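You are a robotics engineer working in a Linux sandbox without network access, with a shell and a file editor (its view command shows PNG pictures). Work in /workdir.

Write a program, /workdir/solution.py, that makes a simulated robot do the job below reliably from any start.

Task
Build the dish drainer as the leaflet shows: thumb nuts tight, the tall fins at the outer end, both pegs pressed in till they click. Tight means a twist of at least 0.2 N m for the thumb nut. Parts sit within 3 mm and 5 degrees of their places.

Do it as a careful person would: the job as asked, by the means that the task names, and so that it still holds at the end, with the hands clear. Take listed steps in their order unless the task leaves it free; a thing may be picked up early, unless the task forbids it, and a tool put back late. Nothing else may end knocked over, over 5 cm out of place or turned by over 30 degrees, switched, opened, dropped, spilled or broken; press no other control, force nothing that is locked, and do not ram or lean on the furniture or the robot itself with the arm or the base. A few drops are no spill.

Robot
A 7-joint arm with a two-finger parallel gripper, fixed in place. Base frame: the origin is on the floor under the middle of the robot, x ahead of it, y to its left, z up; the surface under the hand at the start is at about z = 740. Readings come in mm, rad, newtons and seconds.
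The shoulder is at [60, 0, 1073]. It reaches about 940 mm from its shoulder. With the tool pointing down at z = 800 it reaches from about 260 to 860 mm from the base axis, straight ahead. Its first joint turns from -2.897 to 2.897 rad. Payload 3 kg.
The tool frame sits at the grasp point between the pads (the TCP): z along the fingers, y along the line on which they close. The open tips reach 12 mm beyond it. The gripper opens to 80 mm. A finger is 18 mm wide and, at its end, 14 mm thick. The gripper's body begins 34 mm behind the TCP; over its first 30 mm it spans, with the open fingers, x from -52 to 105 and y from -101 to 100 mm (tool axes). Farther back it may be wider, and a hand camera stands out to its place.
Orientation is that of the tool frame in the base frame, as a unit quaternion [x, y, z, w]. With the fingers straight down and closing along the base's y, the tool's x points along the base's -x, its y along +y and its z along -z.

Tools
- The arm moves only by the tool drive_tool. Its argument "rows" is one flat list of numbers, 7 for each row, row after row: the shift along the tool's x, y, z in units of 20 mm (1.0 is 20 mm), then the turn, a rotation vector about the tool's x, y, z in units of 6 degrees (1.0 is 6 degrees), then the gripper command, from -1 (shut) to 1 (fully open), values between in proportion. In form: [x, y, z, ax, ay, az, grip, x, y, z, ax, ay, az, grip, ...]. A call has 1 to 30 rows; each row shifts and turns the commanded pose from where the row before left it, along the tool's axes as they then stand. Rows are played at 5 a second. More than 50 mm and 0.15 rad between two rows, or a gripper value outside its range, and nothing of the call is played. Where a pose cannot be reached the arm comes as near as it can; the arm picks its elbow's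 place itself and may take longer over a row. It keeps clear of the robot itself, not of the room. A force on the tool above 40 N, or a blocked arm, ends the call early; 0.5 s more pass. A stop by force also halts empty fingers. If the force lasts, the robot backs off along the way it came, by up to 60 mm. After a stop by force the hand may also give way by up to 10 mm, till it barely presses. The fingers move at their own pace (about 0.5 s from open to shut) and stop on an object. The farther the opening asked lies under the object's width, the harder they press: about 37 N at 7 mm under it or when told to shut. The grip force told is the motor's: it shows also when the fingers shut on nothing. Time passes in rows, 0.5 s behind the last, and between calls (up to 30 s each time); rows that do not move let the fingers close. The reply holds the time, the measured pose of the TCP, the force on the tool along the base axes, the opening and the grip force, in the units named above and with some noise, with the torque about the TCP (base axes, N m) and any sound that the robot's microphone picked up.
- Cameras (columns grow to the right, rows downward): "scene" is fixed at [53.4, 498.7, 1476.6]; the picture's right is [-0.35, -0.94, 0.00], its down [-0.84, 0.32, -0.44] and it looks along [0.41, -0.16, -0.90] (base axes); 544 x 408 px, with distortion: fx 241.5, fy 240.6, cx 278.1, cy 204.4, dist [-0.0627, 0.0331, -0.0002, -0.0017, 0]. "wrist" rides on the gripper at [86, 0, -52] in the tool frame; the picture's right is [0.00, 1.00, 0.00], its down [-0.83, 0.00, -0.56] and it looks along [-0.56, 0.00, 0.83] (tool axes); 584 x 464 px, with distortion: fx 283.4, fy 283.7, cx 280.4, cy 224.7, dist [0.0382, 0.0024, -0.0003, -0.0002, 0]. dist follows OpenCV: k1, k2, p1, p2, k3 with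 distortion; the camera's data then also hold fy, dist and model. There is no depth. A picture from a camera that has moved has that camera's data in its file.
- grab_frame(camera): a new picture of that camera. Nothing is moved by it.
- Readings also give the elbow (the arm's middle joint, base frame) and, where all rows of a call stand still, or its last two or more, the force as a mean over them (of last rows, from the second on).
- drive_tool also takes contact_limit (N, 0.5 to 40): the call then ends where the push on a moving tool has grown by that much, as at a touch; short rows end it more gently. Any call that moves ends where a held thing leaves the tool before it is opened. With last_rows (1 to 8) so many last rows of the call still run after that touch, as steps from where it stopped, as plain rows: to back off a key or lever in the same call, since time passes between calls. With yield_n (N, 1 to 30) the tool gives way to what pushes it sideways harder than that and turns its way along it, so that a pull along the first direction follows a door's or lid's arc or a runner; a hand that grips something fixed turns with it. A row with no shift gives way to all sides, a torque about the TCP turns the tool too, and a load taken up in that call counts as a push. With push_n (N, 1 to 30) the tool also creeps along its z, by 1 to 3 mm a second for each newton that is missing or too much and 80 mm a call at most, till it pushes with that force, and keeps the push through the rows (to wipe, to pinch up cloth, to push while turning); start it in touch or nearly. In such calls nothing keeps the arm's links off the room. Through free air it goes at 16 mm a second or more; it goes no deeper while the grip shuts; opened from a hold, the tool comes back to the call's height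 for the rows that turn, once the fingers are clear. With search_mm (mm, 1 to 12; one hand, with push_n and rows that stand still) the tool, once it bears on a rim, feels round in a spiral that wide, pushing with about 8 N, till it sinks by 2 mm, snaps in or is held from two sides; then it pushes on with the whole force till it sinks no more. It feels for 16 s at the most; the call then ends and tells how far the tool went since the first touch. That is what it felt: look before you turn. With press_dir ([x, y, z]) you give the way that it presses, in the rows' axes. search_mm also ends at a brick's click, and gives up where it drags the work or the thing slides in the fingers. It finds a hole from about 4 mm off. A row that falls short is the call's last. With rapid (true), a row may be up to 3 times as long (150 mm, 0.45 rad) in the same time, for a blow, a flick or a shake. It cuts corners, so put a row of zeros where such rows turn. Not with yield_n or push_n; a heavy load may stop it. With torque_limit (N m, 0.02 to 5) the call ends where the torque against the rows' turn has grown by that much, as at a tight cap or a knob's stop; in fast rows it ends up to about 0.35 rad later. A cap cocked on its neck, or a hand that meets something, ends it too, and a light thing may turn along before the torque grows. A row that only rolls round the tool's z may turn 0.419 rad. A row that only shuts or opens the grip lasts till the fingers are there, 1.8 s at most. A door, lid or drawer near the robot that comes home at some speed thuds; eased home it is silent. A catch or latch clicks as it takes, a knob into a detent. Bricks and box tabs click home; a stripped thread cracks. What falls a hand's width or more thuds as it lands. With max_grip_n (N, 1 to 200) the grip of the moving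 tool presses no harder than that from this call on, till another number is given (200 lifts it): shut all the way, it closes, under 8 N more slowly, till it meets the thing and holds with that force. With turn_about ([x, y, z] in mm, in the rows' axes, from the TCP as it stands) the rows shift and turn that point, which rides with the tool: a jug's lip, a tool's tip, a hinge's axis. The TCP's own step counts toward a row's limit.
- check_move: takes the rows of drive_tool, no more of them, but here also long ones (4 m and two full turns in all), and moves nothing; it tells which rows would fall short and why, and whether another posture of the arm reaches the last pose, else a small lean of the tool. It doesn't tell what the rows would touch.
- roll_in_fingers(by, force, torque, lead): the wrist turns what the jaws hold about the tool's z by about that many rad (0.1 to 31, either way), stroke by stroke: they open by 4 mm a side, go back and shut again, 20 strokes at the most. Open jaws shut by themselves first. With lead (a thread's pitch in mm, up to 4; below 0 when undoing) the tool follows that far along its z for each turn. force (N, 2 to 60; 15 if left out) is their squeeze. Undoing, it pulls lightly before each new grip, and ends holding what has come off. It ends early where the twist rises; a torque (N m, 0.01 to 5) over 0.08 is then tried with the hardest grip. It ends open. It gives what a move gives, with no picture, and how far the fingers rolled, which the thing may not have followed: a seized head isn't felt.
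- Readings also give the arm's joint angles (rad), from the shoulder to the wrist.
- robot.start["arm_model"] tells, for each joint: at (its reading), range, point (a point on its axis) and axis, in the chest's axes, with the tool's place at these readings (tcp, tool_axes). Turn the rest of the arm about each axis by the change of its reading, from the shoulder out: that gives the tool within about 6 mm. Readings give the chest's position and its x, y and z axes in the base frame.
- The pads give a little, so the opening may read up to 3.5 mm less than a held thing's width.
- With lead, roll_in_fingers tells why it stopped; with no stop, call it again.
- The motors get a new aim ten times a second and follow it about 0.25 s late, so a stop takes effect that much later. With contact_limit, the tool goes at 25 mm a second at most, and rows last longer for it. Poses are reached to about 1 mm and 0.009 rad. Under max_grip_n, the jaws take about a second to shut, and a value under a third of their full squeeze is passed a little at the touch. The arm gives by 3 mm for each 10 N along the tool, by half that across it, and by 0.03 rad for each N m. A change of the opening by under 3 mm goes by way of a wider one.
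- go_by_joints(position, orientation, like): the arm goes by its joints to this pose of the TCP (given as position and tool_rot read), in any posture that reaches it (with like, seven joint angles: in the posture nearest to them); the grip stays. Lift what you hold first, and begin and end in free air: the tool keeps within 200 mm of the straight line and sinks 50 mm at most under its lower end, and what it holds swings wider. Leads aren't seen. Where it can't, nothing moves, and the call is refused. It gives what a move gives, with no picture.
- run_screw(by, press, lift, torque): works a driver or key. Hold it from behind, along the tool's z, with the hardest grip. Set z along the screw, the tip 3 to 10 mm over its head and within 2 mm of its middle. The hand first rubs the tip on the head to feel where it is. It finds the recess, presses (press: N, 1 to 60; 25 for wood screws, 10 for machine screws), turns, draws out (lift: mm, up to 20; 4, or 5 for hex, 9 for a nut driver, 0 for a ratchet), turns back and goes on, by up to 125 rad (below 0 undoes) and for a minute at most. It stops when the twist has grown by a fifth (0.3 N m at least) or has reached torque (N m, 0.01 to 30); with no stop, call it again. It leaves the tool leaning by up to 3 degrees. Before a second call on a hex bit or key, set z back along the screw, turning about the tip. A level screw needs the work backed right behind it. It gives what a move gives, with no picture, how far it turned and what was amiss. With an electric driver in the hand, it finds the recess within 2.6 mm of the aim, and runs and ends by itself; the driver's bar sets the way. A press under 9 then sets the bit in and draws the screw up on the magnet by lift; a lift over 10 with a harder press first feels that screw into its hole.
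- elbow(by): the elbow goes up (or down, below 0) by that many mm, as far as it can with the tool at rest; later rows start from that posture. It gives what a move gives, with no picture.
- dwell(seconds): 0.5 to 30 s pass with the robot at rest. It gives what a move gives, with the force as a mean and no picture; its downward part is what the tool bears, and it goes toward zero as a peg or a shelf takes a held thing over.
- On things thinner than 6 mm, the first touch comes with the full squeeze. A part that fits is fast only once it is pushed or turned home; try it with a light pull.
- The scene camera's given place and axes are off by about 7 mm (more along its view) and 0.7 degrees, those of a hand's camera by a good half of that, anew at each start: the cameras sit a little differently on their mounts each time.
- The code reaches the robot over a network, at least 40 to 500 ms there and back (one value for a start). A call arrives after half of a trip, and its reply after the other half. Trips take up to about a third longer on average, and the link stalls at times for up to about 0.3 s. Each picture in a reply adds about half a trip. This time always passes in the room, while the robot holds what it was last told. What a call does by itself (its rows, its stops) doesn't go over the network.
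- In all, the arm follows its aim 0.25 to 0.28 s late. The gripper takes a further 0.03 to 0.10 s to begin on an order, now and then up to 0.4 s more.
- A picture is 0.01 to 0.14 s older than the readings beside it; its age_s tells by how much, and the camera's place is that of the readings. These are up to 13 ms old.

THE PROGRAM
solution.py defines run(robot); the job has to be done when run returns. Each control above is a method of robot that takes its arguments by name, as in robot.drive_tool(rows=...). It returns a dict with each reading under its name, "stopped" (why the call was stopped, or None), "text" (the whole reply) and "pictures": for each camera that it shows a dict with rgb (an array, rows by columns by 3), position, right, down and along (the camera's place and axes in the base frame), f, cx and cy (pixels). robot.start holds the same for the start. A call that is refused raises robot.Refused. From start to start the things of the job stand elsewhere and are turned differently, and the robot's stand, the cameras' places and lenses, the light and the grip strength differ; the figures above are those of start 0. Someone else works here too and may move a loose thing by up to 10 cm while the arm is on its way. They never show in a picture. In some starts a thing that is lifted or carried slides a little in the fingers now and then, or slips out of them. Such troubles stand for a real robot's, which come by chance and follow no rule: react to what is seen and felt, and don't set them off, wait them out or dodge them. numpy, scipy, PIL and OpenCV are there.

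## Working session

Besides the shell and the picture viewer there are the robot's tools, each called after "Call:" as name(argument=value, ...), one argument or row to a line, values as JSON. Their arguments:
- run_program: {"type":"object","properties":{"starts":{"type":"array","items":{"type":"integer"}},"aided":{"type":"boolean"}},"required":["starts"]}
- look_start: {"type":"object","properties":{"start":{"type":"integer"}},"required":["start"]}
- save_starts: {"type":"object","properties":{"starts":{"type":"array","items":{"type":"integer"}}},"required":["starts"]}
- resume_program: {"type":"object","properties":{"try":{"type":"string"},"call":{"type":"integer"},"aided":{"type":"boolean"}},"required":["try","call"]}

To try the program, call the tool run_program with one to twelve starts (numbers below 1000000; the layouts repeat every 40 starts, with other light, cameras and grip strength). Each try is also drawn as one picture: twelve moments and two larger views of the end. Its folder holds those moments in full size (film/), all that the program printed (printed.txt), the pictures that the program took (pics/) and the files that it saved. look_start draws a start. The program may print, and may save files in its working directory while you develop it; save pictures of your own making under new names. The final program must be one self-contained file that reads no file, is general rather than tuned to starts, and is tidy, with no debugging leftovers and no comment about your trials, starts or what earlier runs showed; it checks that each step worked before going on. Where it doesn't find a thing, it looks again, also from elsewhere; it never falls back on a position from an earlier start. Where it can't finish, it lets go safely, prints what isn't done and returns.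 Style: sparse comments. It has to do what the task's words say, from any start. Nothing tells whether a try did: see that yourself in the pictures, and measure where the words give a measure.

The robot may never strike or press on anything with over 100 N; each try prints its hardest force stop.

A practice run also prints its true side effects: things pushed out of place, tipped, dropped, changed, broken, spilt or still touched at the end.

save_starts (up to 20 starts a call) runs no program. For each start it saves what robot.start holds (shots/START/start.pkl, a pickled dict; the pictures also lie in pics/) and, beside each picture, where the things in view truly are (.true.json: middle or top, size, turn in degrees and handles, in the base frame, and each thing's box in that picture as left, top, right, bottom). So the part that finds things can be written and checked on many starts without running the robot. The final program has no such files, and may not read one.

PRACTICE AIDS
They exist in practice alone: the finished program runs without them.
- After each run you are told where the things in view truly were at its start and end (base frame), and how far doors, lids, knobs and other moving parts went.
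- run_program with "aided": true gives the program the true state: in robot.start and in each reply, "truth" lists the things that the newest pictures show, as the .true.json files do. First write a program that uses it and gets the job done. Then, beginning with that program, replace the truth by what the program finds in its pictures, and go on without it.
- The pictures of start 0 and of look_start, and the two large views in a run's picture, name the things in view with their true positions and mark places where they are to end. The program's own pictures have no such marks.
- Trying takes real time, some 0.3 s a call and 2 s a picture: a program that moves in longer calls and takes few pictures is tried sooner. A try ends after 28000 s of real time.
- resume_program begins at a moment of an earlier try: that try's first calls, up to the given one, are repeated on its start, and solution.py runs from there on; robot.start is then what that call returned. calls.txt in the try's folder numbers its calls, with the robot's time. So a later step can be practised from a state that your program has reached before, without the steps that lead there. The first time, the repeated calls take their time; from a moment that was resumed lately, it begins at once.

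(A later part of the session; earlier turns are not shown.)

Call:
run_program(
  starts=[228,229,230,231,232,233,234,235,236,237,238,239],
)

```text
start 228: the program ran to its end; ended at 3132 s after 1502 calls; force stops 0; side effects: none; picture: runs/042_start228/film.png
truly, at the start (base frame, mm): drainer slab middle [539.0, 387.0, 765.0], turned -48.0 degrees; notched rail middle [316.0, 320.0, 751.0], turned -2.0 degrees; notched rail middle [485.0, 153.0, 751.0], turned -20.0 degrees; tall plate fin middle [197.0, 651.0, 795.0], turned -25.0 degrees; tall plate fin middle [289.0, 608.0, 795.0], turned -25.0 degrees; tall plate fin middle [320.0, 593.0, 795.0], turned -25.0 degrees; short plate fin middle [228.0, 636.0, 779.0], turned -25.0 degrees; short plate fin middle [259.0, 622.0, 779.0], turned -25.0 degrees; short plate fin middle [351.0, 579.0, 779.0], turned -25.0 degrees; cutlery holder middle [839.0, 211.0, 781.0], turned -52.0 degrees; cutlery divider middle [660.0, 81.0, 809.0], turned -23.0 degrees; thumb nut middle [152.0, 409.0, 748.0], turned -56.0 degrees; thumb nut middle [160.0, 506.0, 748.0], turned 158.0 degrees; thumb nut middle [576.0, -14.0, 748.0], turned -169.0 degrees; thumb nut middle [706.0, -114.0, 748.0], turned 6.0 degrees; drying peg middle [712.0, 59.0, 808.0], turned 157.0 degrees
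truly, at the end (base frame, mm): drainer slab middle [538.0, 384.0, 765.0], turned -48.0 degrees; notched rail middle [523.0, 467.0, 768.0], turned 132.0 degrees; notched rail middle [456.0, 408.0, 768.0], turned 132.0 degrees; tall plate fin middle [480.0, 447.0, 806.0], turned -49.0 degrees; tall plate fin middle [462.0, 467.0, 806.0], turned -49.0 degrees; tall plate fin middle [444.0, 487.0, 806.0], turned -49.0 degrees; short plate fin middle [516.0, 408.0, 790.0], turned -49.0 degrees; short plate fin middle [498.0, 428.0, 790.0], turned -49.0 degrees; short plate fin middle [534.0, 388.0, 790.0], turned -49.0 degrees; cutlery holder middle [650.0, 318.0, 798.0], turned 132.0 degrees; cutlery divider middle [650.0, 317.0, 812.0], turned -48.0 degrees; thumb nut middle [526.0, 330.0, 787.0], turned -135.0 degrees; thumb nut middle [593.0, 391.0, 787.0], turned 112.0 degrees; thumb nut middle [386.0, 484.0, 787.0], turned -117.0 degrees; thumb nut middle [453.0, 545.0, 787.0], turned 41.0 degrees; drying peg middle [602.0, 297.0, 765.0], turned -135.0 degrees
Trying again: the peg did not go in.
Trying again: the peg did not go in.
Trying again: the peg slipped out of the fingers.
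Trying again: no way was found to pick up the peg.
Trying again: no way was found to pick up the peg.
Trying again: no way was found to pick up the peg.
Trying again: no way was found to pick up the peg.
Trying again: no way was found to pick up the peg.
Trying again: no way was found to pick up the peg.
Trying again: no way was found to pick up the peg.
Trying again: no way was found to pick up the peg.
Trying again: no way was found to pick up the peg.
Trying again: no way was found to pick up the peg.
Trying again: no way was found to pick up the peg.
Trying again: no way was found to pick up the peg.
Trying again: no way was found to pick up the peg.
Stopped: the peg could not be put in its place.
Not done: peg, peg

start 229: the program ran to its end; ended at 1321 s after 843 calls; force stops 0; side effects: none; picture: runs/042_start229/film.png
truly, at the start (base frame, mm): drainer slab middle [504.0, 346.0, 765.0], turned -51.0 degrees; notched rail middle [226.0, 318.0, 751.0], turned -41.0 degrees; notched rail middle [485.0, 96.0, 751.0], turned -51.0 degrees; tall plate fin middle [255.0, 707.0, 795.0], turned -61.0 degrees; tall plate fin middle [305.0, 618.0, 795.0], turned -61.0 degrees; tall plate fin middle [321.0, 588.0, 795.0], turned -61.0 degrees; short plate fin middle [271.0, 677.0, 779.0], turned -61.0 degrees; short plate fin middle [288.0, 647.0, 779.0], turned -61.0 degrees; short plate fin middle [338.0, 558.0, 779.0], turned -61.0 degrees; cutlery holder middle [778.0, 160.0, 781.0], turned -33.0 degrees; cutlery divider middle [626.0, 100.0, 809.0], turned -53.0 degrees; thumb nut middle [206.0, 515.0, 748.0], turned -168.0 degrees; thumb nut middle [60.0, 512.0, 748.0], turned 130.0 degrees; thumb nut middle [568.0, -35.0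, 748.0], turned 54.0 degrees; thumb nut middle [727.0, -99.0, 748.0], turned -102.0 degrees; drying peg middle [660.0, 56.0, 808.0], turned 127.0 degrees
truly, at the end (base frame, mm): drainer slab middle [503.0, 344.0, 765.0], turned -51.0 degrees; notched rail middle [422.0, 371.0, 768.0], turned -51.0 degrees; notched rail middle [492.0, 429.0, 768.0], turned 129.0 degrees; tall plate fin middle [448.0, 411.0, 806.0], turned -51.0 degrees; tall plate fin middle [431.0, 431.0, 806.0], turned -50.0 degrees; tall plate fin middle [414.0, 452.0, 806.0], turned -50.0 degrees; short plate fin middle [499.0, 348.0, 790.0], turned -50.0 degrees; short plate fin middle [482.0, 369.0, 790.0], turned -50.0 degrees; short plate fin middle [465.0, 390.0, 790.0], turned -50.0 degrees; cutlery holder middle [611.0, 271.0, 798.0], turned 129.0 degrees; cutlery divider middle [610.0, 271.0, 812.0], turned -51.0 degrees; thumb nut middle [558.0, 348.0, 787.0], turned -167.0 degrees; thumb nut middle [488.0, 291.0, 787.0], turned -46.0 degrees; drying peg middle [571.0, 194.0, 807.0], turned 144.0 degrees; drying peg middle [524.0, 252.0, 808.0], turned 158.0 degrees; peg holder middle [660.0, 56.0, 758.0], turned -53.0 degrees
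The drainer is built.

start 230: the program ran to its end; ended at 1447 s after 997 calls; force stops 0; side effects: none; picture: runs/042_start230/film.png
truly, at the start (base frame, mm): drainer slab middle [535.0, 458.0, 765.0], turned -46.0 degrees; notched rail middle [314.0, 362.0, 751.0], turned -44.0 degrees; notched rail middle [465.0, 329.0, 751.0], turned -35.0 degrees; tall plate fin middle [268.0, 772.0, 795.0], turned -39.0 degrees; tall plate fin middle [347.0, 708.0, 795.0], turned -39.0 degrees; tall plate fin middle [374.0, 686.0, 795.0], turned -39.0 degrees; short plate fin middle [295.0, 751.0, 779.0], turned -39.0 degrees; short plate fin middle [321.0, 729.0, 779.0], turned -39.0 degrees; short plate fin middle [400.0, 665.0, 779.0], turned -39.0 degrees; cutlery holder middle [870.0, 298.0, 781.0], turned -39.0 degrees; cutlery divider middle [758.0, 224.0, 809.0], turned -28.0 degrees; thumb nut middle [276.0, 487.0, 748.0], turned 30.0 degrees; thumb nut middle [185.0, 604.0, 748.0], turned 143.0 degrees; thumb nut middle [561.0, 128.0, 748.0], turned -62.0 degrees; thumb nut middle [698.0, 38.0, 748.0], turned -145.0 degrees; drying peg middle [807.0, 198.0, 808.0], turned 152.0 degrees
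truly, at the end (base frame, mm): drainer slab middle [534.0, 456.0, 765.0], turned -46.0 degrees; notched rail middle [451.0, 478.0, 768.0], turned -46.0 degrees; notched rail middle [516.0, 539.0, 768.0], turned 134.0 degrees; tall plate fin middle [475.0, 518.0, 806.0], turned -47.0 degrees; tall plate fin middle [456.0, 537.0, 806.0], turned -47.0 degrees; tall plate fin middle [437.0, 557.0, 806.0], turned -47.0 degrees; short plate fin middle [512.0, 480.0, 790.0], turned -47.0 degrees; short plate fin middle [493.0, 499.0, 790.0], turned -47.0 degrees; short plate fin middle [531.0, 460.0, 790.0], turned -47.0 degrees; cutlery holder middle [648.0, 392.0, 798.0], turned -46.0 degrees; cutlery divider middle [648.0, 392.0, 812.0], turned -46.0 degrees; thumb nut middle [379.0, 552.0, 787.0], turned -10.0 degrees; thumb nut middle [588.0, 465.0, 787.0], turned 71.0 degrees; thumb nut middle [444.0, 614.0, 787.0], turned -13.0 degrees; thumb nut middle [524.0, 402.0, 787.0], turned -131.0 degrees; drying peg middle [563.0, 366.0, 808.0], turned 179.0 degrees
Trying again: something has been moved.
The drainer is built.

start 231: the program ran to its end; ended at 1784 s after 988 calls; force stops 0; side effects: none; picture: runs/042_start231/film.png
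truly, at the start (base frame, mm): drainer slab middle [609.0, 146.0, 765.0], turned -93.0 degrees; notched rail middle [372.0, 297.0, 751.0], turned 92.0 degrees; notched rail middle [380.0, 55.0, 751.0], turned 61.0 degrees; tall plate fin middle [566.0, 595.0, 795.0], turned -84.0 degrees; tall plate fin middle [576.0, 494.0, 795.0], turned -84.0 degrees; tall plate fin middle [580.0, 460.0, 795.0], turned -84.0 degrees; short plate fin middle [569.0, 561.0, 779.0], turned -84.0 degrees; short plate fin middle [573.0, 527.0, 779.0], turned -84.0 degrees; short plate fin middle [583.0, 426.0, 779.0], turned -84.0 degrees; cutlery holder middle [706.0, -272.0, 781.0], turned -47.0 degrees; cutlery divider middle [560.0, -179.0, 809.0], turned -124.0 degrees; thumb nut middle [470.0, 326.0, 748.0], turned 0.0 degrees; thumb nut middle [458.0, 496.0, 748.0], turned 126.0 degrees; thumb nut middle [396.0, -96.0, 748.0], turned -73.0 degrees; thumb nut middle [336.0, -111.0, 748.0], turned 44.0 degrees; drying peg middle [529.0, -226.0, 808.0], turned 56.0 degrees
truly, at the end (base frame, mm): drainer slab middle [607.0, 146.0, 765.0], turned -93.0 degrees; notched rail middle [566.0, 221.0, 768.0], turned 87.0 degrees; notched rail middle [655.0, 216.0, 768.0], turned 87.0 degrees; tall plate fin middle [611.0, 232.0, 806.0], turned -93.0 degrees; tall plate fin middle [612.0, 259.0, 806.0], turned -93.0 degrees; tall plate fin middle [614.0, 285.0, 806.0], turned -93.0 degrees; short plate fin middle [606.0, 151.0, 790.0], turned -93.0 degrees; short plate fin middle [608.0, 178.0, 790.0], turned -93.0 degrees; short plate fin middle [609.0, 205.0, 790.0], turned -93.0 degrees; cutlery holder middle [637.0, 19.0, 798.0], turned 87.0 degrees; cutlery divider middle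 [636.0, 20.0, 812.0], turned -93.0 degrees; thumb nut middle [650.0, 111.0, 787.0], turned 130.0 degrees; thumb nut middle [560.0, 116.0, 787.0], turned 44.0 degrees; drying peg middle [561.0, 63.0, 808.0], turned 104.0 degrees; drying peg middle [556.0, -12.0, 808.0], turned 89.0 degrees; dish drainer leaflet middle [842.0, 81.0, 873.0], turned -87.0 degrees
Trying again: something has been moved.
Trying again: the short fin slipped out of the fingers.
Trying again: the short fin slipped out of the fingers.
Trying again: the peg did not go in.
The drainer is built.

start 232: the program ran to its end; ended at 1371 s after 795 calls; force stops 0; side effects: none; picture: runs/042_start232/film.png
truly, at the start (base frame, mm): drainer slab middle [571.0, -22.0, 765.0], turned -88.0 degrees; notched rail middle [346.0, 37.0, 751.0], turned -91.0 degrees; notched rail middle [398.0, -83.0, 751.0], turned -91.0 degrees; tall plate fin middle [647.0, 421.0, 795.0], turned -107.0 degrees; tall plate fin middle [617.0, 323.0, 795.0], turned -107.0 degrees; tall plate fin middle [607.0, 291.0, 795.0], turned -107.0 degrees; short plate fin middle [637.0, 388.0, 779.0], turned -107.0 degrees; short plate fin middle [627.0, 356.0, 779.0], turned -107.0 degrees; short plate fin middle [597.0, 258.0, 779.0], turned -107.0 degrees; cutlery holder middle [642.0, -339.0, 781.0], turned -133.0 degrees; cutlery divider middle [531.0, -268.0, 809.0], turned -89.0 degrees; thumb nut middle [417.0, 192.0, 748.0], turned 164.0 degrees; thumb nut middle [382.0, 360.0, 748.0], turned -139.0 degrees; thumb nut middle [449.0, -132.0, 748.0], turned -29.0 degrees; thumb nut middle [358.0, -281.0, 748.0], turned 106.0 degrees; drying peg middle [532.0, -324.0, 808.0], turned 91.0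 degrees
truly, at the end (base frame, mm): drainer slab middle [570.0, -23.0, 765.0], turned -89.0 degrees; notched rail middle [612.0, 49.0, 768.0], turned 91.0 degrees; notched rail middle [522.0, 48.0, 768.0], turned -89.0 degrees; tall plate fin middle [567.0, 62.0, 806.0], turned -89.0 degrees; tall plate fin middle [566.0, 89.0, 806.0], turned -89.0 degrees; tall plate fin middle [566.0, 116.0, 806.0], turned -89.0 degrees; short plate fin middle [569.0, -19.0, 790.0], turned -89.0 degrees; short plate fin middle [568.0, 8.0, 790.0], turned -89.0 degrees; short plate fin middle [568.0, 35.0, 790.0], turned -89.0 degrees; cutlery holder middle [612.0, -147.0, 798.0], turned -88.0 degrees; cutlery divider middle [613.0, -147.0, 812.0], turned -88.0 degrees; thumb nut middle [616.0, -54.0, 787.0], turned 124.0 degrees; thumb nut middle [526.0, -57.0, 787.0], turned 137.0 degrees; thumb nut middle [520.0, 151.0, 787.0], turned -21.0 degrees; thumb nut middle [610.0, 154.0, 787.0], turned 164.0 degrees; drying peg middle [530.0, -110.0, 807.0], turned 103.0 degrees
The drainer is built.

start 233: the program ran to its end; ended at 1424 s after 829 calls; force stops 0; side effects: none; picture: runs/042_start233/film.png
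truly, at the start (base frame, mm): drainer slab middle [509.0, 477.0, 765.0], turned -51.0 degrees; notched rail middle [307.0, 404.0, 751.0], turned 146.0 degrees; notched rail middle [407.0, 208.0, 751.0], turned -43.0 degrees; tall plate fin middle [185.0, 769.0, 795.0], turned -44.0 degrees; tall plate fin middle [259.0, 699.0, 795.0], turned -44.0 degrees; tall plate fin middle [283.0, 675.0, 795.0], turned -44.0 degrees; short plate fin middle [209.0, 746.0, 779.0], turned -44.0 degrees; short plate fin middle [234.0, 722.0, 779.0], turned -44.0 degrees; short plate fin middle [308.0, 652.0, 779.0], turned -44.0 degrees; cutlery holder middle [825.0, 328.0, 781.0], turned 149.0 degrees; cutlery divider middle [652.0, 251.0, 809.0], turned -38.0 degrees; thumb nut middle [178.0, 539.0, 748.0], turned -118.0 degrees; thumb nut middle [142.0, 656.0, 748.0], turned 102.0 degrees; thumb nut middle [670.0, 142.0, 748.0], turned 42.0 degrees; thumb nut middle [566.0, 179.0, 748.0], turned 137.0 degrees; drying peg middle [696.0, 216.0, 808.0], turned 142.0 degrees
truly, at the end (base frame, mm): drainer slab middle [508.0, 476.0, 765.0], turned -51.0 degrees; notched rail middle [428.0, 504.0, 768.0], turned 129.0 degrees; notched rail middle [498.0, 561.0, 768.0], turned -51.0 degrees; tall plate fin middle [454.0, 543.0, 806.0], turned -51.0 degrees; tall plate fin middle [438.0, 564.0, 806.0], turned -51.0 degrees; tall plate fin middle [421.0, 585.0, 806.0], turned -51.0 degrees; short plate fin middle [488.0, 501.0, 790.0], turned -51.0 degrees; short plate fin middle [471.0, 522.0, 790.0], turned -51.0 degrees; short plate fin middle [505.0, 480.0, 790.0], turned -51.0 degrees; cutlery holder middle [616.0, 403.0, 798.0], turned -51.0 degrees; cutlery divider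 middle [616.0, 403.0, 812.0], turned -51.0 degrees; thumb nut middle [563.0, 479.0, 787.0], turned 105.0 degrees; thumb nut middle [493.0, 423.0, 787.0], turned 43.0 degrees; thumb nut middle [363.0, 585.0, 787.0], turned 163.0 degrees; drying peg middle [576.0, 326.0, 807.0], turned 158.0 degrees; drying peg middle [529.0, 384.0, 808.0], turned 158.0 degrees
The drainer is built.

start 234: the program ran to its end; ended at 1288 s after 781 calls; force stops 0; side effects: none; picture: runs/042_start234/film.png
truly, at the start (base frame, mm): drainer slab middle [511.0, 417.0, 765.0], turned -46.0 degrees; notched rail middle [324.0, 228.0, 751.0], turned 134.0 degrees; notched rail middle [394.0, 304.0, 751.0], turned 158.0 degrees; tall plate fin middle [138.0, 655.0, 795.0], turned -31.0 degrees; tall plate fin middle [225.0, 602.0, 795.0], turned -31.0 degrees; tall plate fin middle [255.0, 584.0, 795.0], turned -31.0 degrees; short plate fin middle [167.0, 637.0, 779.0], turned -31.0 degrees; short plate fin middle [196.0, 620.0, 779.0], turned -31.0 degrees; short plate fin middle [284.0, 567.0, 779.0], turned -31.0 degrees; cutlery holder middle [755.0, 179.0, 781.0], turned -39.0 degrees; cutlery divider middle [625.0, 119.0, 809.0], turned -67.0 degrees; thumb nut middle [189.0, 450.0, 748.0], turned -55.0 degrees; thumb nut middle [91.0, 481.0, 748.0], turned 149.0 degrees; thumb nut middle [432.0, 86.0, 748.0], turned -84.0 degrees; thumb nut middle [619.0, -75.0, 748.0], turned 163.0 degrees; drying peg middle [646.0, 68.0, 808.0], turned 113.0 degrees
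truly, at the end (base frame, mm): drainer slab middle [509.0, 415.0, 765.0], turned -46.0 degrees; notched rail middle [426.0, 436.0, 768.0], turned 134.0 degrees; notched rail middle [492.0, 499.0, 768.0], turned -46.0 degrees; tall plate fin middle [450.0, 477.0, 806.0], turned -46.0 degrees; tall plate fin middle [431.0, 496.0, 806.0], turned -46.0 degrees; tall plate fin middle [412.0, 515.0, 806.0], turned -46.0 degrees; short plate fin middle [487.0, 438.0, 790.0], turned -46.0 degrees; short plate fin middle [468.0, 458.0, 790.0], turned -46.0 degrees; short plate fin middle [505.0, 419.0, 790.0], turned -46.0 degrees; cutlery holder middle [624.0, 351.0, 798.0], turned 134.0 degrees; cutlery divider middle [624.0, 352.0, 812.0], turned -46.0 degrees; thumb nut middle [420.0, 573.0, 787.0], turned -95.0 degrees; thumb nut middle [499.0, 361.0, 787.0], turned 100.0 degrees; thumb nut middle [355.0, 510.0, 787.0], turned -37.0 degrees; thumb nut middle [564.0, 423.0, 787.0], turned 169.0 degrees; drying peg middle [590.0, 271.0, 808.0], turned 134.0 degrees
The drainer is built.

start 235: the program ran to its end; ended at 1904 s after 1171 calls; force stops 0; side effects: none; picture: runs/042_start235/film.png
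truly, at the start (base frame, mm): drainer slab middle [588.0, 138.0, 765.0], turned -92.0 degrees; notched rail middle [348.0, 134.0, 751.0], turned 100.0 degrees; notched rail middle [454.0, 193.0, 751.0], turned 91.0 degrees; tall plate fin middle [579.0, 574.0, 795.0], turned -74.0 degrees; tall plate fin middle [607.0, 476.0, 795.0], turned -74.0 degrees; tall plate fin middle [616.0, 444.0, 795.0], turned -74.0 degrees; short plate fin middle [588.0, 542.0, 779.0], turned -74.0 degrees; short plate fin middle [598.0, 509.0, 779.0], turned -74.0 degrees; short plate fin middle [625.0, 411.0, 779.0], turned -74.0 degrees; cutlery holder middle [726.0, -286.0, 781.0], turned 112.0 degrees; cutlery divider middle [520.0, -157.0, 809.0], turned -102.0 degrees; thumb nut middle [418.0, -3.0, 748.0], turned 52.0 degrees; thumb nut middle [386.0, -255.0, 748.0], turned 137.0 degrees; drying peg middle [508.0, -212.0, 808.0], turned 78.0 degrees; drying peg middle [497.0, -267.0, 808.0], turned 78.0 degrees; peg holder middle [508.0, -212.0, 758.0], turned -102.0 degrees
truly, at the end (base frame, mm): drainer slab middle [586.0, 137.0, 765.0], turned -92.0 degrees; notched rail middle [634.0, 208.0, 768.0], turned 88.0 degrees; notched rail middle [544.0, 211.0, 768.0], turned 88.0 degrees; tall plate fin middle [589.0, 222.0, 806.0], turned -92.0 degrees; tall plate fin middle [590.0, 249.0, 806.0], turned -92.0 degrees; tall plate fin middle [591.0, 276.0, 806.0], turned -92.0 degrees; short plate fin middle [586.0, 142.0, 790.0], turned -92.0 degrees; short plate fin middle [587.0, 169.0, 790.0], turned -92.0 degrees; short plate fin middle [588.0, 196.0, 790.0], turned -92.0 degrees; cutlery holder middle [620.0, 10.0, 798.0], turned -92.0 degrees; cutlery divider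 middle [619.0, 11.0, 812.0], turned -91.0 degrees; thumb nut middle [630.0, 103.0, 787.0], turned -160.0 degrees; thumb nut middle [540.0, 106.0, 787.0], turned 34.0 degrees; drying peg middle [539.0, -22.0, 808.0], turned 105.0 degrees; drying peg middle [542.0, 53.0, 807.0], turned 113.0 degrees; peg holder middle [510.0, -213.0, 758.0], turned -100.0 degrees
Trying again: the peg did not go in.
Trying again: the peg did not go in.
The drainer is built.

start 236: the program ran to its end; ended at 1253 s after 749 calls; force stops 0; side effects: none; picture: runs/042_start236/film.png
truly, at the start (base frame, mm): drainer slab middle [545.0, 285.0, 765.0], turned -44.0 degrees; notched rail middle [327.0, 250.0, 751.0], turned 138.0 degrees; notched rail middle [399.0, 104.0, 751.0], turned -47.0 degrees; tall plate fin middle [218.0, 615.0, 795.0], turned -63.0 degrees; tall plate fin middle [264.0, 524.0, 795.0], turned -63.0 degrees; tall plate fin middle [280.0, 494.0, 795.0], turned -63.0 degrees; short plate fin middle [233.0, 584.0, 779.0], turned -63.0 degrees; short plate fin middle [249.0, 554.0, 779.0], turned -63.0 degrees; short plate fin middle [295.0, 463.0, 779.0], turned -63.0 degrees; cutlery holder middle [843.0, 180.0, 781.0], turned 120.0 degrees; cutlery divider middle [569.0, 55.0, 809.0], turned -44.0 degrees; thumb nut middle [205.0, 399.0, 748.0], turned -149.0 degrees; thumb nut middle [110.0, 423.0, 748.0], turned 135.0 degrees; thumb nut middle [551.0, -58.0, 748.0], turned 38.0 degrees; thumb nut middle [810.0, -108.0, 748.0], turned -86.0 degrees; drying peg middle [609.0, 15.0, 808.0], turned 136.0 degrees
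truly, at the end (base frame, mm): drainer slab middle [544.0, 283.0, 765.0], turned -44.0 degrees; notched rail middle [461.0, 300.0, 768.0], turned 136.0 degrees; notched rail middle [523.0, 365.0, 768.0], turned 136.0 degrees; tall plate fin middle [482.0, 342.0, 806.0], turned -44.0 degrees; tall plate fin middle [463.0, 360.0, 806.0], turned -44.0 degrees; tall plate fin middle [443.0, 379.0, 806.0], turned -44.0 degrees; short plate fin middle [540.0, 286.0, 790.0], turned -44.0 degrees; short plate fin middle [521.0, 305.0, 790.0], turned -44.0 degrees; short plate fin middle [502.0, 323.0, 790.0], turned -44.0 degrees; cutlery holder middle [661.0, 224.0, 798.0], turned -43.0 degrees; cutlery divider middle [660.0, 223.0, 812.0], turned -43.0 degrees; thumb nut middle [598.0, 293.0, 787.0], turned 128.0 degrees; thumb nut middle [448.0, 437.0, 787.0], turned 96.0 degrees; thumb nut middle [536.0, 228.0, 787.0], turned 30.0 degrees; thumb nut middle [386.0, 371.0, 787.0], turned -68.0 degrees; drying peg middle [632.0, 143.0, 808.0], turned 151.0 degrees
The drainer is built.

start 237: the program ran to its end; ended at 1270 s after 827 calls; force stops 0; side effects: none; picture: runs/042_start237/film.png
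truly, at the start (base frame, mm): drainer slab middle [541.0, 342.0, 765.0], turned -41.0 degrees; notched rail middle [403.0, 174.0, 751.0], turned -50.0 degrees; notched rail middle [474.0, 192.0, 751.0], turned -43.0 degrees; tall plate fin middle [260.0, 674.0, 795.0], turned -55.0 degrees; tall plate fin middle [319.0, 590.0, 795.0], turned -55.0 degrees; tall plate fin middle [338.0, 562.0, 795.0], turned -55.0 degrees; short plate fin middle [280.0, 646.0, 779.0], turned -55.0 degrees; short plate fin middle [299.0, 618.0, 779.0], turned -55.0 degrees; short plate fin middle [358.0, 534.0, 779.0], turned -55.0 degrees; cutlery holder middle [870.0, 169.0, 781.0], turned -131.0 degrees; cutlery divider middle [727.0, 125.0, 809.0], turned -35.0 degrees; thumb nut middle [229.0, 468.0, 748.0], turned -59.0 degrees; thumb nut middle [71.0, 472.0, 748.0], turned 124.0 degrees; thumb nut middle [721.0, 29.0, 748.0], turned 67.0 degrees; thumb nut middle [510.0, 34.0, 748.0], turned -128.0 degrees; drying peg middle [773.0, 93.0, 808.0], turned 145.0 degrees
truly, at the end (base frame, mm): drainer slab middle [540.0, 340.0, 765.0], turned -41.0 degrees; notched rail middle [456.0, 353.0, 768.0], turned -41.0 degrees; notched rail middle [515.0, 421.0, 768.0], turned 139.0 degrees; tall plate fin middle [475.0, 395.0, 806.0], turned -41.0 degrees; tall plate fin middle [455.0, 413.0, 806.0], turned -41.0 degrees; tall plate fin middle [435.0, 431.0, 806.0], turned -41.0 degrees; short plate fin middle [516.0, 360.0, 790.0], turned -41.0 degrees; short plate fin middle [495.0, 378.0, 790.0], turned -41.0 degrees; short plate fin middle [536.0, 343.0, 790.0], turned -41.0 degrees; cutlery holder middle [658.0, 286.0, 798.0], turned 139.0 degrees; cutlery divider middle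 [658.0, 287.0, 812.0], turned -41.0 degrees; thumb nut middle [535.0, 285.0, 787.0], turned -115.0 degrees; thumb nut middle [378.0, 421.0, 787.0], turned 69.0 degrees; thumb nut middle [594.0, 353.0, 787.0], turned 12.0 degrees; thumb nut middle [437.0, 489.0, 787.0], turned -91.0 degrees; drying peg middle [634.0, 203.0, 807.0], turned 154.0 degrees
Trying again: something has been moved.
The drainer is built.

start 238: the program ran to its end; ended at 1283 s after 747 calls; force stops 0; side effects: none; picture: runs/042_start238/film.png
truly, at the start (base frame, mm): drainer slab middle [507.0, 476.0, 765.0], turned -40.0 degrees; notched rail middle [318.0, 391.0, 751.0], turned -73.0 degrees; notched rail middle [394.0, 180.0, 751.0], turned 135.0 degrees; tall plate fin middle [168.0, 794.0, 795.0], turned -46.0 degrees; tall plate fin middle [239.0, 720.0, 795.0], turned -46.0 degrees; tall plate fin middle [262.0, 696.0, 795.0], turned -46.0 degrees; short plate fin middle [192.0, 769.0, 779.0], turned -46.0 degrees; short plate fin middle [215.0, 745.0, 779.0], turned -46.0 degrees; short plate fin middle [286.0, 671.0, 779.0], turned -46.0 degrees; cutlery holder middle [463.0, 233.0, 781.0], turned -62.0 degrees; cutlery divider middle [685.0, 256.0, 809.0], turned -51.0 degrees; thumb nut middle [168.0, 619.0, 748.0], turned -119.0 degrees; thumb nut middle [116.0, 529.0, 748.0], turned 137.0 degrees; thumb nut middle [632.0, 156.0, 748.0], turned 114.0 degrees; thumb nut middle [781.0, -4.0, 748.0], turned -178.0 degrees; drying peg middle [721.0, 212.0, 808.0], turned 129.0 degrees
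truly, at the end (base frame, mm): drainer slab middle [506.0, 475.0, 765.0], turned -40.0 degrees; notched rail middle [422.0, 486.0, 768.0], turned -40.0 degrees; notched rail middle [479.0, 555.0, 768.0], turned 140.0 degrees; tall plate fin middle [441.0, 529.0, 806.0], turned -40.0 degrees; tall plate fin middle [420.0, 547.0, 806.0], turned -40.0 degrees; tall plate fin middle [399.0, 564.0, 806.0], turned -40.0 degrees; short plate fin middle [502.0, 477.0, 790.0], turned -40.0 degrees; short plate fin middle [482.0, 495.0, 790.0], turned -40.0 degrees; short plate fin middle [461.0, 513.0, 790.0], turned -40.0 degrees; cutlery holder middle [626.0, 424.0, 798.0], turned -40.0 degrees; cutlery divider middle [626.0, 424.0, 812.0], turned -40.0 degrees; thumb nut middle [560.0, 489.0, 787.0], turned -125.0 degrees; thumb nut middle [342.0, 553.0, 787.0], turned 83.0 degrees; thumb nut middle [502.0, 420.0, 787.0], turned 106.0 degrees; drying peg middle [545.0, 388.0, 807.0], turned 156.0 degrees; drying peg middle [603.0, 340.0, 808.0], turned 140.0 degrees
The drainer is built.

start 239: the program ran to its end; ended at 1416 s after 745 calls; force stops 0; side effects: none; picture: runs/042_start239/film.png
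truly, at the start (base frame, mm): drainer slab middle [637.0, 100.0, 765.0], turned -89.0 degrees; notched rail middle [444.0, 194.0, 751.0], turned 53.0 degrees; notched rail middle [396.0, -151.0, 751.0], turned 81.0 degrees; tall plate fin middle [619.0, 543.0, 795.0], turned -94.0 degrees; tall plate fin middle [612.0, 442.0, 795.0], turned -94.0 degrees; tall plate fin middle [610.0, 408.0, 795.0], turned -94.0 degrees; short plate fin middle [617.0, 509.0, 779.0], turned -94.0 degrees; short plate fin middle [615.0, 476.0, 779.0], turned -94.0 degrees; short plate fin middle [608.0, 374.0, 779.0], turned -94.0 degrees; cutlery holder middle [788.0, -307.0, 781.0], turned -37.0 degrees; cutlery divider middle [549.0, -195.0, 809.0], turned -73.0 degrees; thumb nut middle [435.0, 345.0, 748.0], turned 122.0 degrees; thumb nut middle [392.0, 511.0, 748.0], turned 70.0 degrees; thumb nut middle [467.0, -257.0, 748.0], turned -155.0 degrees; thumb nut middle [469.0, -355.0, 748.0], turned -81.0 degrees; drying peg middle [565.0, -249.0, 808.0], turned 107.0 degrees
truly, at the end (base frame, mm): drainer slab middle [635.0, 99.0, 765.0], turned -89.0 degrees; notched rail middle [590.0, 171.0, 768.0], turned 90.0 degrees; notched rail middle [680.0, 172.0, 768.0], turned 91.0 degrees; tall plate fin middle [635.0, 185.0, 806.0], turned -89.0 degrees; tall plate fin middle [635.0, 212.0, 806.0], turned -89.0 degrees; tall plate fin middle [634.0, 239.0, 806.0], turned -89.0 degrees; short plate fin middle [636.0, 105.0, 790.0], turned -89.0 degrees; short plate fin middle [635.0, 132.0, 790.0], turned -89.0 degrees; short plate fin middle [635.0, 159.0, 790.0], turned -89.0 degrees; cutlery holder middle [675.0, -24.0, 798.0], turned 91.0 degrees; cutlery divider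 middle [674.0, -24.0, 812.0], turned -89.0 degrees; thumb nut middle [678.0, 276.0, 787.0], turned 85.0 degrees; thumb nut middle [588.0, 275.0, 787.0], turned 14.0 degrees; thumb nut middle [681.0, 68.0, 787.0], turned -175.0 degrees; thumb nut middle [591.0, 67.0, 787.0], turned -54.0 degrees; drying peg middle [596.0, -61.0, 808.0], turned 136.0 degrees
The drainer is built.
```

```bash
cd /workdir; python3 tmp/sm.py 042; awk '/pick peg/{f=1} f' runs/042_start228/log.txt | cut -c1-150 | head -150
```

```text
== 042_start228 3132 END
   tall fi 0588 1050 in hand 0.59 0.55 0.77 0.65 0.70 [-0.3 0 5 0 -0.7 0.1]
   tall fi 0588 1065 down [-1.5 0.3 10.4] [-0.1 1.2 -0.1]
   tall fi 0626 1112 in hand 0.84 0.79 0.86 0.76 0.68 [0 -0.1 3.1 0 0.1 -0.1]
   short f 0749 1311 in hand 0.58 0.90 0.90 0.53 0.81 [ 0 0 4.1 0 0.1 0 ]
   peg  0820 1447 WARN tip -2.49
   peg  0820 1491 down [ 1 -1.8 9.3] [-0.1 -1 0.3]
   peg  0864 1511 WARN tip -2.02
   peg  0908 1631 SETBACK the peg did not go in
   peg  0908 1631 to stand [764 39 746] up [0 0 1] tool [19 0 1]
   peg  0981 1701 WARN tip -2.38
   peg  0981 1744 down [ 1.3 -1.8 9.2] [ 0.8 0.3 -0.2]
   peg  1025 1766 WARN tip -2.26
   peg  1069 1830 WARN tip -2.09
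   peg  1069 1883 SETBACK the peg did not go in
   peg  1069 1883 to stand [765 38 746] up [0 0 1] tool [19 1 1]
   peg  1113 1894 WARN tip 1.92
   peg  1140 1950 SLIP [565.7 293.8 907.5]
   peg  1182 2036 fallen peg [602 306 766] up [-10 0 0.3] 0.71 0.55
   peg  1188 2075 travel None [28.5 48.8 0.9]
   peg  1210 2103 fallen peg [603 298 765] up [-10 0 0] 0.61 0.50
   peg  1271 2254 fallen peg [ 836 -263 775] up [-9.1 0 4.1] 0.41 0.24
   peg  1303 2338 fallen peg [600 295 767] up [-9.9 0 -1.4] 0.59 0.51
   peg  1309 2376 travel None [36.2 68.3 0.7]
   peg  1354 2459 fallen peg [ 524 -225 776] up [-8.7 0 4.9] 0.41 0.23
   peg  1391 2547 fallen peg [ 680 -280 784] up [-7.2 0 -6.9] 0.40 0.23
   peg  1399 2565 fallen peg [-40 416 768] up [-9.3 0 -3.6] 0.36 0.19
   peg  1423 2628 fallen peg [603 298 766] up [-10 0 0.3] 0.58 0.52
   no way 1429 2642 SETBACK no way was found to pick up the peg
   no way 1435 2683 SETBACK no way was found to pick up the peg
   no way 1441 2723 SETBACK no way was found to pick up the peg
   ... 10 more
== 042_start229 1321 END
   tall fi 0548  874 in hand 0.57 0.52 0.76 0.43 0.54 [0 0.1 12.9 -0.1 -0.1 0.1]
   peg  0739 1231 down [ 0.7 -1.5 7.3] [0.5 0.6 0.8]
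== 042_start230 1447 END
   nut  0392  560 GONE nut [698.9 38.2 748.3]
   nut  0405  590 fallen nut [727 -24 748] up [0 0 10] 0.94 1.02
   peg  0877 1297 WARN tip -2.41
   peg  0877 1336 down [ 1.4 -1.4 9.1] [-0.8 -0.2 -0.7]
   peg  0921 1354 WARN tip -2.45
== 042_start231 1784 END
   rail  0025  74 GONE rail [371.7 297.4 751.2]
   rail  0038  107 fallen rail [422 336 751] up [0 0 10] 0.97 1.05
   short f 0610 1138 SLIP [573.6 529.3 838.6]
   short f 0626 1164 fallen short fin [573 529 779] up [0 0 10] 0.94 0.77
   short f 0655 1224 SLIP [570.3 562.3 839.8]
   short f 0671 1250 fallen short fin [571 561 780] up [0 0 10] 0.86 0.74
   peg  0750 1408 WARN tip -1.93
   peg  0750 1456 down [ 2 -1.7 8.6] [0.3 0 0.2]
   peg  0794 1478 WARN tip -1.98
   peg  0838 1603 SETBACK the peg did not go in
   peg  0838 1603 to stand [ 528 -225 746] up [0 0 1] tool [37 0 -0]
== 042_start232 1370 END
   tall fi 0521  923 in hand 0.63 0.92 0.87 0.56 0.81 [-0.1 -0.1 2.8 0 0.1 -0.1]
   short f 0569 1006 in hand 0.23 0.21 0.30 0.41 0.31 [ 0 0 0 0 20.1 0 ]
   short f 0590 1038 in hand 0.25 0.31 0.35 0.30 0.55 [-0.7 -0.2 11.4 0.1 -2.9 -0.4]
== 042_start233 1424 END
== 042_start234 1288 END
== 042_start235 1904 END
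   short f 0602 1018 in hand 0.44 0.89 0.90 0.35 0.83 [0 0.1 6.8 -0.1 -0.1 0.1]
   peg  0734 1244 WARN tip -2.17
   peg  0734 1287 down [ 0.6 -2 9.2] [0 0.2 1.1]
   peg  0822 1422 SETBACK the peg did not go in
   peg  0822 1422 to stand [ 498 -266 746] up [0 0 1] tool [20 0 1]
   peg  0896 1496 WARN tip -2.43
   peg  0896 1538 down [ 1.7 -1 9.3] [1.4 0.3 0.2]
   peg  0984 1620 WARN tip -2.02
   peg  0984 1672 SETBACK the peg did not go in
   peg  0984 1672 to stand [ 498 -266 746] up [0 0 1] tool [20 0 0]
   peg  1028 1688 WARN tip -6.97
   peg  1072 1742 in hand 0.62 0.76 0.69 0.58 0.80 [-4.9 0.1 11.4 -0.1 0.4 0 ]
   peg  1125 1830 slab [ 0.3 -0.6 0.1] 0.55 193
   peg  1131 1840 WARN slab relocated [587.2 137.5 765.5] 0.92
== 042_start236 1252 END
== 042_start237 1270 END
   rail  0043  99 GONE rail [474.6 192.1 751.4]
   rail  0056  126 fallen rail [438 152 751] up [0 0 10] 0.97 1.04
== 042_start238 1282 END
== 042_start239 1415 END
1421 pick peg [763.9  38.4 808.4] w 16.8 at [  0.   0. 112.] tool [19.  0. -0.] cost 0
1424   [p0812]
1424   seen 0.94 [ 0.6  0.2 -0.  -0.  -0.   0. ]
1427   [p0814]
1427   seen 0.95 [-0.1  0.  -0.  -0.  -0.   0. ]
1431   width 16.0 [ 0.5 -0.9 -0.7] [-0.  -0.2  0.6 -0.1  0.1 -0.2] None
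1434   to slab [565. 294. 750.] up [0. 0. 1.] tool [27.  0.  0.]
1438   [p0820]
1438   in hand 0.97 0.92 0.87 0.89 0.78 [-0.   0.   0.1  0.1 -0.2 -0. ]
1438   slab [ 0.2 -0.5 -0.1] 0.96 165
1445   down [-0.1  0.3  5.9] [ 0.2 -0.3 -0.1] in row 9: the force on the tool 
1447   down [0.3 0.2 3.5] [ 0.2  1.  -0.1] in row 7: the force on the tool 
1447   WARN tip -2.49
1450   down [-0.7  1.   9.1] [ 0.5 -0.7 -0.4] in row 5: the force on the tool 
1454   down [ 0.  -0.2  9.2] [0.5 0.3 0.1] in row 7: the force on the tool 
1459   down [0.9 1.5 9.1] [-0.2  0.2  0.2] in row 9: the force on the tool 
1465   down [-1.4 -0.3  5.8] [ 0.6  0.6 -0.5] in row 16: the force on the tool
1468   down [ 1.  -1.3  9.2] [-0.1 -0.1  0.8] in row 4: the force on the tool 
1473   down [-0.3  1.9  9.4] [-0.2 -0.6  0.3] in row 10: the force on the tool
1478   down [-0.7 -1.6  8.9] [-0.1  0.7  0.2] in row 11: the force on the tool
1482   down [1.9 0.6 9.4] [ 0.1 -0.3  0.3] in row 8: the force on the tool 
1487   down [-1.1  0.6  8.2] [-0.5 -0.7  0.4] in row 11: the force on the tool
1491   down [ 1.  -1.8  9.3] [-0.1 -1.   0.3] in row 7: the force on the tool 
1495   down [0.9 2.3 9.2] [-0.6  0.2  0.6] in row 9: the force on the tool 
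1500   down [-1.9 -0.9  9.4] [0.4 0.  0.1] in row 8: the force on the tool 
1503   [p0864]
1503   in hand 0.90 0.90 0.85 0.82 0.75 [-0.6  0.   2.   0.1 -0.   0. ]
1503   slab [-0.3 -0.  -0. ] 0.96 164
1510   down [-0.3  0.3  4. ] [ 0.2  0.1 -1.5] in row 13: the force on the tool
1511   down [-0.2  0.3  4. ] [0.3 0.2 0. ] in row 3: the force on the tool 
1511   WARN tip -2.02
1514   down [-0.7  0.9  9. ] [0.3 0.4 0.5] in row 2: the force on the tool 
1519   down [-0.1 -0.7  7.5] [ 0.2  1.  -0.7] in row 10: the force on the tool
1524   down [1.  1.6 9.4] [-0.1 -0.3 -0.3] in row 10: the force on the tool
1528   down [-1.  -0.4  8.5] [ 0.3 -1.  -0.2] in row 10: the force on the tool
1533   down [ 1.2 -1.6  9.3] [0.3 0.3 0.7] in row 10: the force on the tool
1537   down [-0.3  1.2  9.3] [ 0.1 -1.   1.5] in row 7: the force on the tool 
1541   down [-1.2 -2.2  9.2] [ 0.3 -0.4  1.3] in row 9: the force on the tool 
1546   down [2.5 1.3 9.1] [-0.4  0.   0.6] in row 9: the force on the tool 
1550   down [-2.4  1.1  9.3] [-0.1 -0.6  1.5] in row 9: the force on the tool 
1555   down [ 1.5 -2.5  9.2] [-0.1  0.   0.2] in row 11: the force on the tool
1560   down [0.8 2.7 9.3] [ 0.2  0.1 -1.1] in row 9: the force on the tool 
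1564   down [-2.7 -0.8  9.2] [ 0.4 -0.2  0.5] in row 9: the force on the tool 
1567   [p0908]
1567   in hand 0.90 0.92 0.87 0.82 0.72 [-0.8  0.   1.8 -0.2 -0.2 -0. ]
1567   slab [ 0.1 -0.   0. ] 0.93 165
1573   down [ 1.  -0.4  7.5] [ 0.  -0.1 -0.1] in row 6: the force on the tool 
1574   down [ 1.  -0.2  7.3] [ 0.3 -0.1 -0.2] in row 3: the force on the tool 
1580   down [-0.1  1.2  4.1] [-0.7 -0.5 -0.3] in row 15: the force on the tool
1584   down [ 1.2 -1.9  7.5] [ 0.2  0.3 -0.1] in row 4: the force on the tool 
1588   down [2.  1.9 7.3] [ 0.1  0.6 -0.4] in row 8: the force on the tool 
1592   down [-1.3 -0.8  7.3] [-0.6  0.   0.5] in row 9: the force on the tool 
1597   down [ 2.1 -1.4  7.6] [0.2 0.1 0.3] in row 9: the force on the tool 
1602   down [0.3 2.3 7. ] [ 0.  -0.8  0.2] in row 11: the force on the tool
1607   down [-1.3 -2.7  7.4] [ 1.   0.8 -0.7] in row 10: the force on the tool
1611   down [3.4 0.5 7.5] [ 0.4 -0.1 -0.2] in row 8: the force on the tool 
1616   down [-2.9  1.1  7.6] [-0.3  0.8  0. ] in row 11: the force on the tool
1620   down [ 1.3 -3.6  7.7] [ 0.  -0.3 -0.4] in row 7: the force on the tool 
1625   down [1.1 4.1 7.4] [-0.6  0.   0.6] in row 9: the force on the tool 
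1630   down [-3.5 -1.8  7.5] [ 0.2 -0.7  0.3] in row 9: the force on the tool 
1631   SETBACK the peg did not go in
1631   to stand [764.  39. 746.] up [0. 0. 1.] tool [19. -0.  1.]
1635   [p0952]
1635   in hand 0.98 0.92 0.87 0.89 0.77 [-0.  -0.   0.1  0.1  0.1 -0. ]
1635   stand [ 0.2 -0.1  0.1] 0.85 115
1646   down [-0.   0.2  0.7] [-0.3 -0.2  0.5] in row 30: the force on the tool
1654   [p0961]
1658   [p0963]
1661   [p0965]
1666   [p0967]
1669   [p0969]
1672   [p0971]
1672   sits short fin [-0.8 -0.3 -0.1 -0.1  0.2 -0.7] 0.89
1672   sits tall fin [ 0.1  0.  -0.4 -0.1 -0.3 -0.7] 0.92
1672   sits tall fin [-0.   0.2 -0.2  0.  -0.1 -0.7] 0.92
1672   sits short fin [ 0.2  0.1 -0.2 -0.1 -0.5 -0.6] 0.96
1672   sits short fin [-0.7  0.  -0.2  0.1  0.3 -0.7] 0.93
1672   sits tall fin [-0.1 -0.  -0.3  0.1 -0.  -0.7] 0.92
1672   sits divider [ 0.4 -0.4 -0.   0.1  0.1  0. ] 0.84
1672   caught 0.78 0.63 0.47 0.73 0.65 0.70
1672   sits holder [-0.1 -0.5 -0.3  0.2  0.   0.1] 0.78
1672 pick peg [764.5  38.4 808.4] w 16.8 at [  0.   0. 112.] tool [19.  0. -0.] cost 0
1679   [p0973]
1679   seen 0.97 [ 0.3  0.6 -0.  -0.  -0.   0. ]
1681   [p0975]
1681   seen 0.98 [ 0.3 -0.  -0.  -0.  -0.   0. ]
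1685   width 16.2 [0.1 0.1 0.4] [-0.1  1.4  0.6  0.1 -0.1  0. ] None
1688   lifted True 16.2 [-0.3 -0.1  0. ]
1688   to slab [565. 294. 751.] up [0. 0. 1.] tool [27.  0. -0.]
1692   [p0981]
1692   in hand 1.00 0.93 0.90 0.90 0.80 [-0.1  0.  -0.1  0.8 -0.2 -0. ]
1692   slab [-0.3 -0.4  0. ] 0.96 166
1700   down [0.3 0.2 3.6] [ 0.1  0.9 -0.2] in row 13: the force on the tool
1701   down [ 0.3 -0.1  3.6] [0.  0.8 0.6] in row 3: the force on the tool 
1701   WARN tip -2.38
1705   down [-0.6 -0.1  8.4] [-0.3  0.1  1.2] in row 5: the force on the tool 
1709   down [ 0.2 -1.1  8.4] [ 0.1 -0.5  0.1] in row 7: the force on the tool 
1713   down [0.2 0.9 9. ] [-0.2  0.5  0.2] in row 7: the force on the tool 
1718   down [-0.8  0.2  6.3] [ 0.6 -0.1 -0.3] in row 15: the force on the tool
1722   down [ 1.4 -0.7  9.1] [-0.9  0.6  1.5] in row 3: the force on the tool 
1726   down [-0.8  1.5  9.3] [-0.8  0.1  0.9] in row 11: the force on the tool
1731   down [-0.2 -1.4  9. ] [-0.5  0.   0.9] in row 9: the force on the tool 
1735   down [1.2 1.4 9.1] [-0.3  0.2  0.2] in row 7: the force on the tool 
1740   down [-1.3  1.1  8.5] [-0.2 -0.7  0.8] in row 10: the force on the tool
1744   down [ 1.3 -1.8  9.2] [ 0.8  0.3 -0.2] in row 8: the force on the tool 
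1749   down [0.4 1.6 9.2] [-0.1  0.4  0.6] in row 9: the force on the tool 
1754   down [-1.8 -0.3  7.8] [-0.4 -0.1  0.6] in row 12: the force on the tool
1757   [p1025]
1757   in hand 0.93 0.95 0.88 0.85 0.81 [-0.6  0.   1.8  0.4 -0.5  0. ]
1757   slab [-0.1  0.2  0. ] 0.95 165
1764   down [0.3 1.1 3.7] [ 0.5  0.3 -0.4] in row 13: the force on the tool
1766   down [0.3 1.1 3.7] [-0.2 -0.6 -0.3] in row 4: the force on the tool 
1766   WARN tip -2.26
1769   down [-0.3  0.9  8.7] [ 0.3 -0.4  0. ] in row 5: the force on the tool 
1774   down [-0.1 -0.4  6.6] [-1.   0.3  0.9] in row 13: the force on the tool
1778   down [1.  2.1 9.6] [ 0.  -0.5  0.3] in row 5: the force on the tool 
1783   down [-1.2 -0.2  8.6] [0.4 0.  0.5] in row 11: the force on the tool
1787   down [ 1.4 -0.7  9.6] [ 0.  -0.1 -0.1] in row 9: the force on the tool 
1792   down [-0.7  2.   9.6] [0.1 0.2 0.8] in row 9: the force on the tool 
1796   down [-1.7 -1.6  9.4] [-0.1  0.4 -0.5] in row 10: the force on the tool
1801   down [2.  0.8 9.4] [ 0.2 -0.1  1.6] in row 8: the force on the tool 
1805   down [-3.1  1.3  9.6] [ 0.9  0.3 -0.2] in row 9: the force on the tool 
1810   down [ 0.4 -2.5  9.7] [-1.1  0.6  0.8] in row 9: the force on the tool 
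1814   down [0.5 2.6 9.5] [0.2 0.  0.3] in row 9: the force on the tool 
1819   down [-2.5 -0.6  9.5] [0.  0.5 0.4] in row 10: the force on the tool
1822   [p1069]
1822   in hand 0.92 0.93 0.90 0.84 0.78 [-0.9 -0.   2.   0.   0.1 -0. ]
1822   slab [ 0.2 -0.2 -0. ] 0.95 165
1829   down [-0.5 -0.3  3.9] [-0.3  0.  -0.9] in row 12: the force on the tool
1830   down [-0.4 -0.3  3.9] [-0.6  0.   0. ] in row 5: the force on the tool 
1830   WARN tip -2.09
1834   down [-1.6  1.7  9.6] [ 0.9 -0.7 -0.3] in row 4: the force on the tool 
1838   down [ 0.4 -0.7  8.8] [-1.1  1.2 -0.2] in row 9: the force on the tool 
1843   down [1.7 1.5 9.5] [-0.5  0.3  0.4] in row 8: the force on the tool 
1847   down [-2.2  0.6  9.2] [0.4 0.1 0.8] in row 8: the force on the tool 
1852   down [ 2.1 -1.5  9.4] [-0.3 -0.1 -0.4] in row 8: the force on the tool 
1856   down [-0.8  2.9  9.3] [ 0.7 -0.4  0.8] in row 8: the force on the tool 
1860   down [-1.4 -2.2  9.2] [ 0.6 -0.1 -0.5] in row 9: the force on the tool 
1865   down [3.3 1.7 9.4] [-0.1 -0.1  1.2] in row 8: the force on the tool 
1869   down [-3.3  1.8  9.5] [ 0.9 -0.3 -0.2] in row 8: the force on the tool 
1873   down [ 1.2 -2.6  9.5] [0.1 0.7 0.2] in row 7: the force on the tool 
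1877   down [0.7 4.2 9.7] [0.2 0.1 0.4] in row 8: the force on the tool 
1881   down [-3.2 -1.3  9.2] [-0.4 -0.4 -0.7] in row 8: the force on the tool 
1883   SETBACK the peg did not go in
1883   to stand [765.  38. 746.] up [0. 0. 1.] tool [19.  1.  1.]
1887   [p1113]
1887   in hand 0.89 0.88 0.83 0.81 0.77 [-0.  0.  0. -0. -0.  0.]
1887   stand [-0.1  0.1  0. ] 0.83 115
1892   down [ 0.4  0.5 14.2] [-0.8  0.6  1. ] in row 5: the force on the tool 
1894   down [ 0.2  0.5 13.9] [-0.8  0.3  0.3] in row 5: the force on the tool 
```

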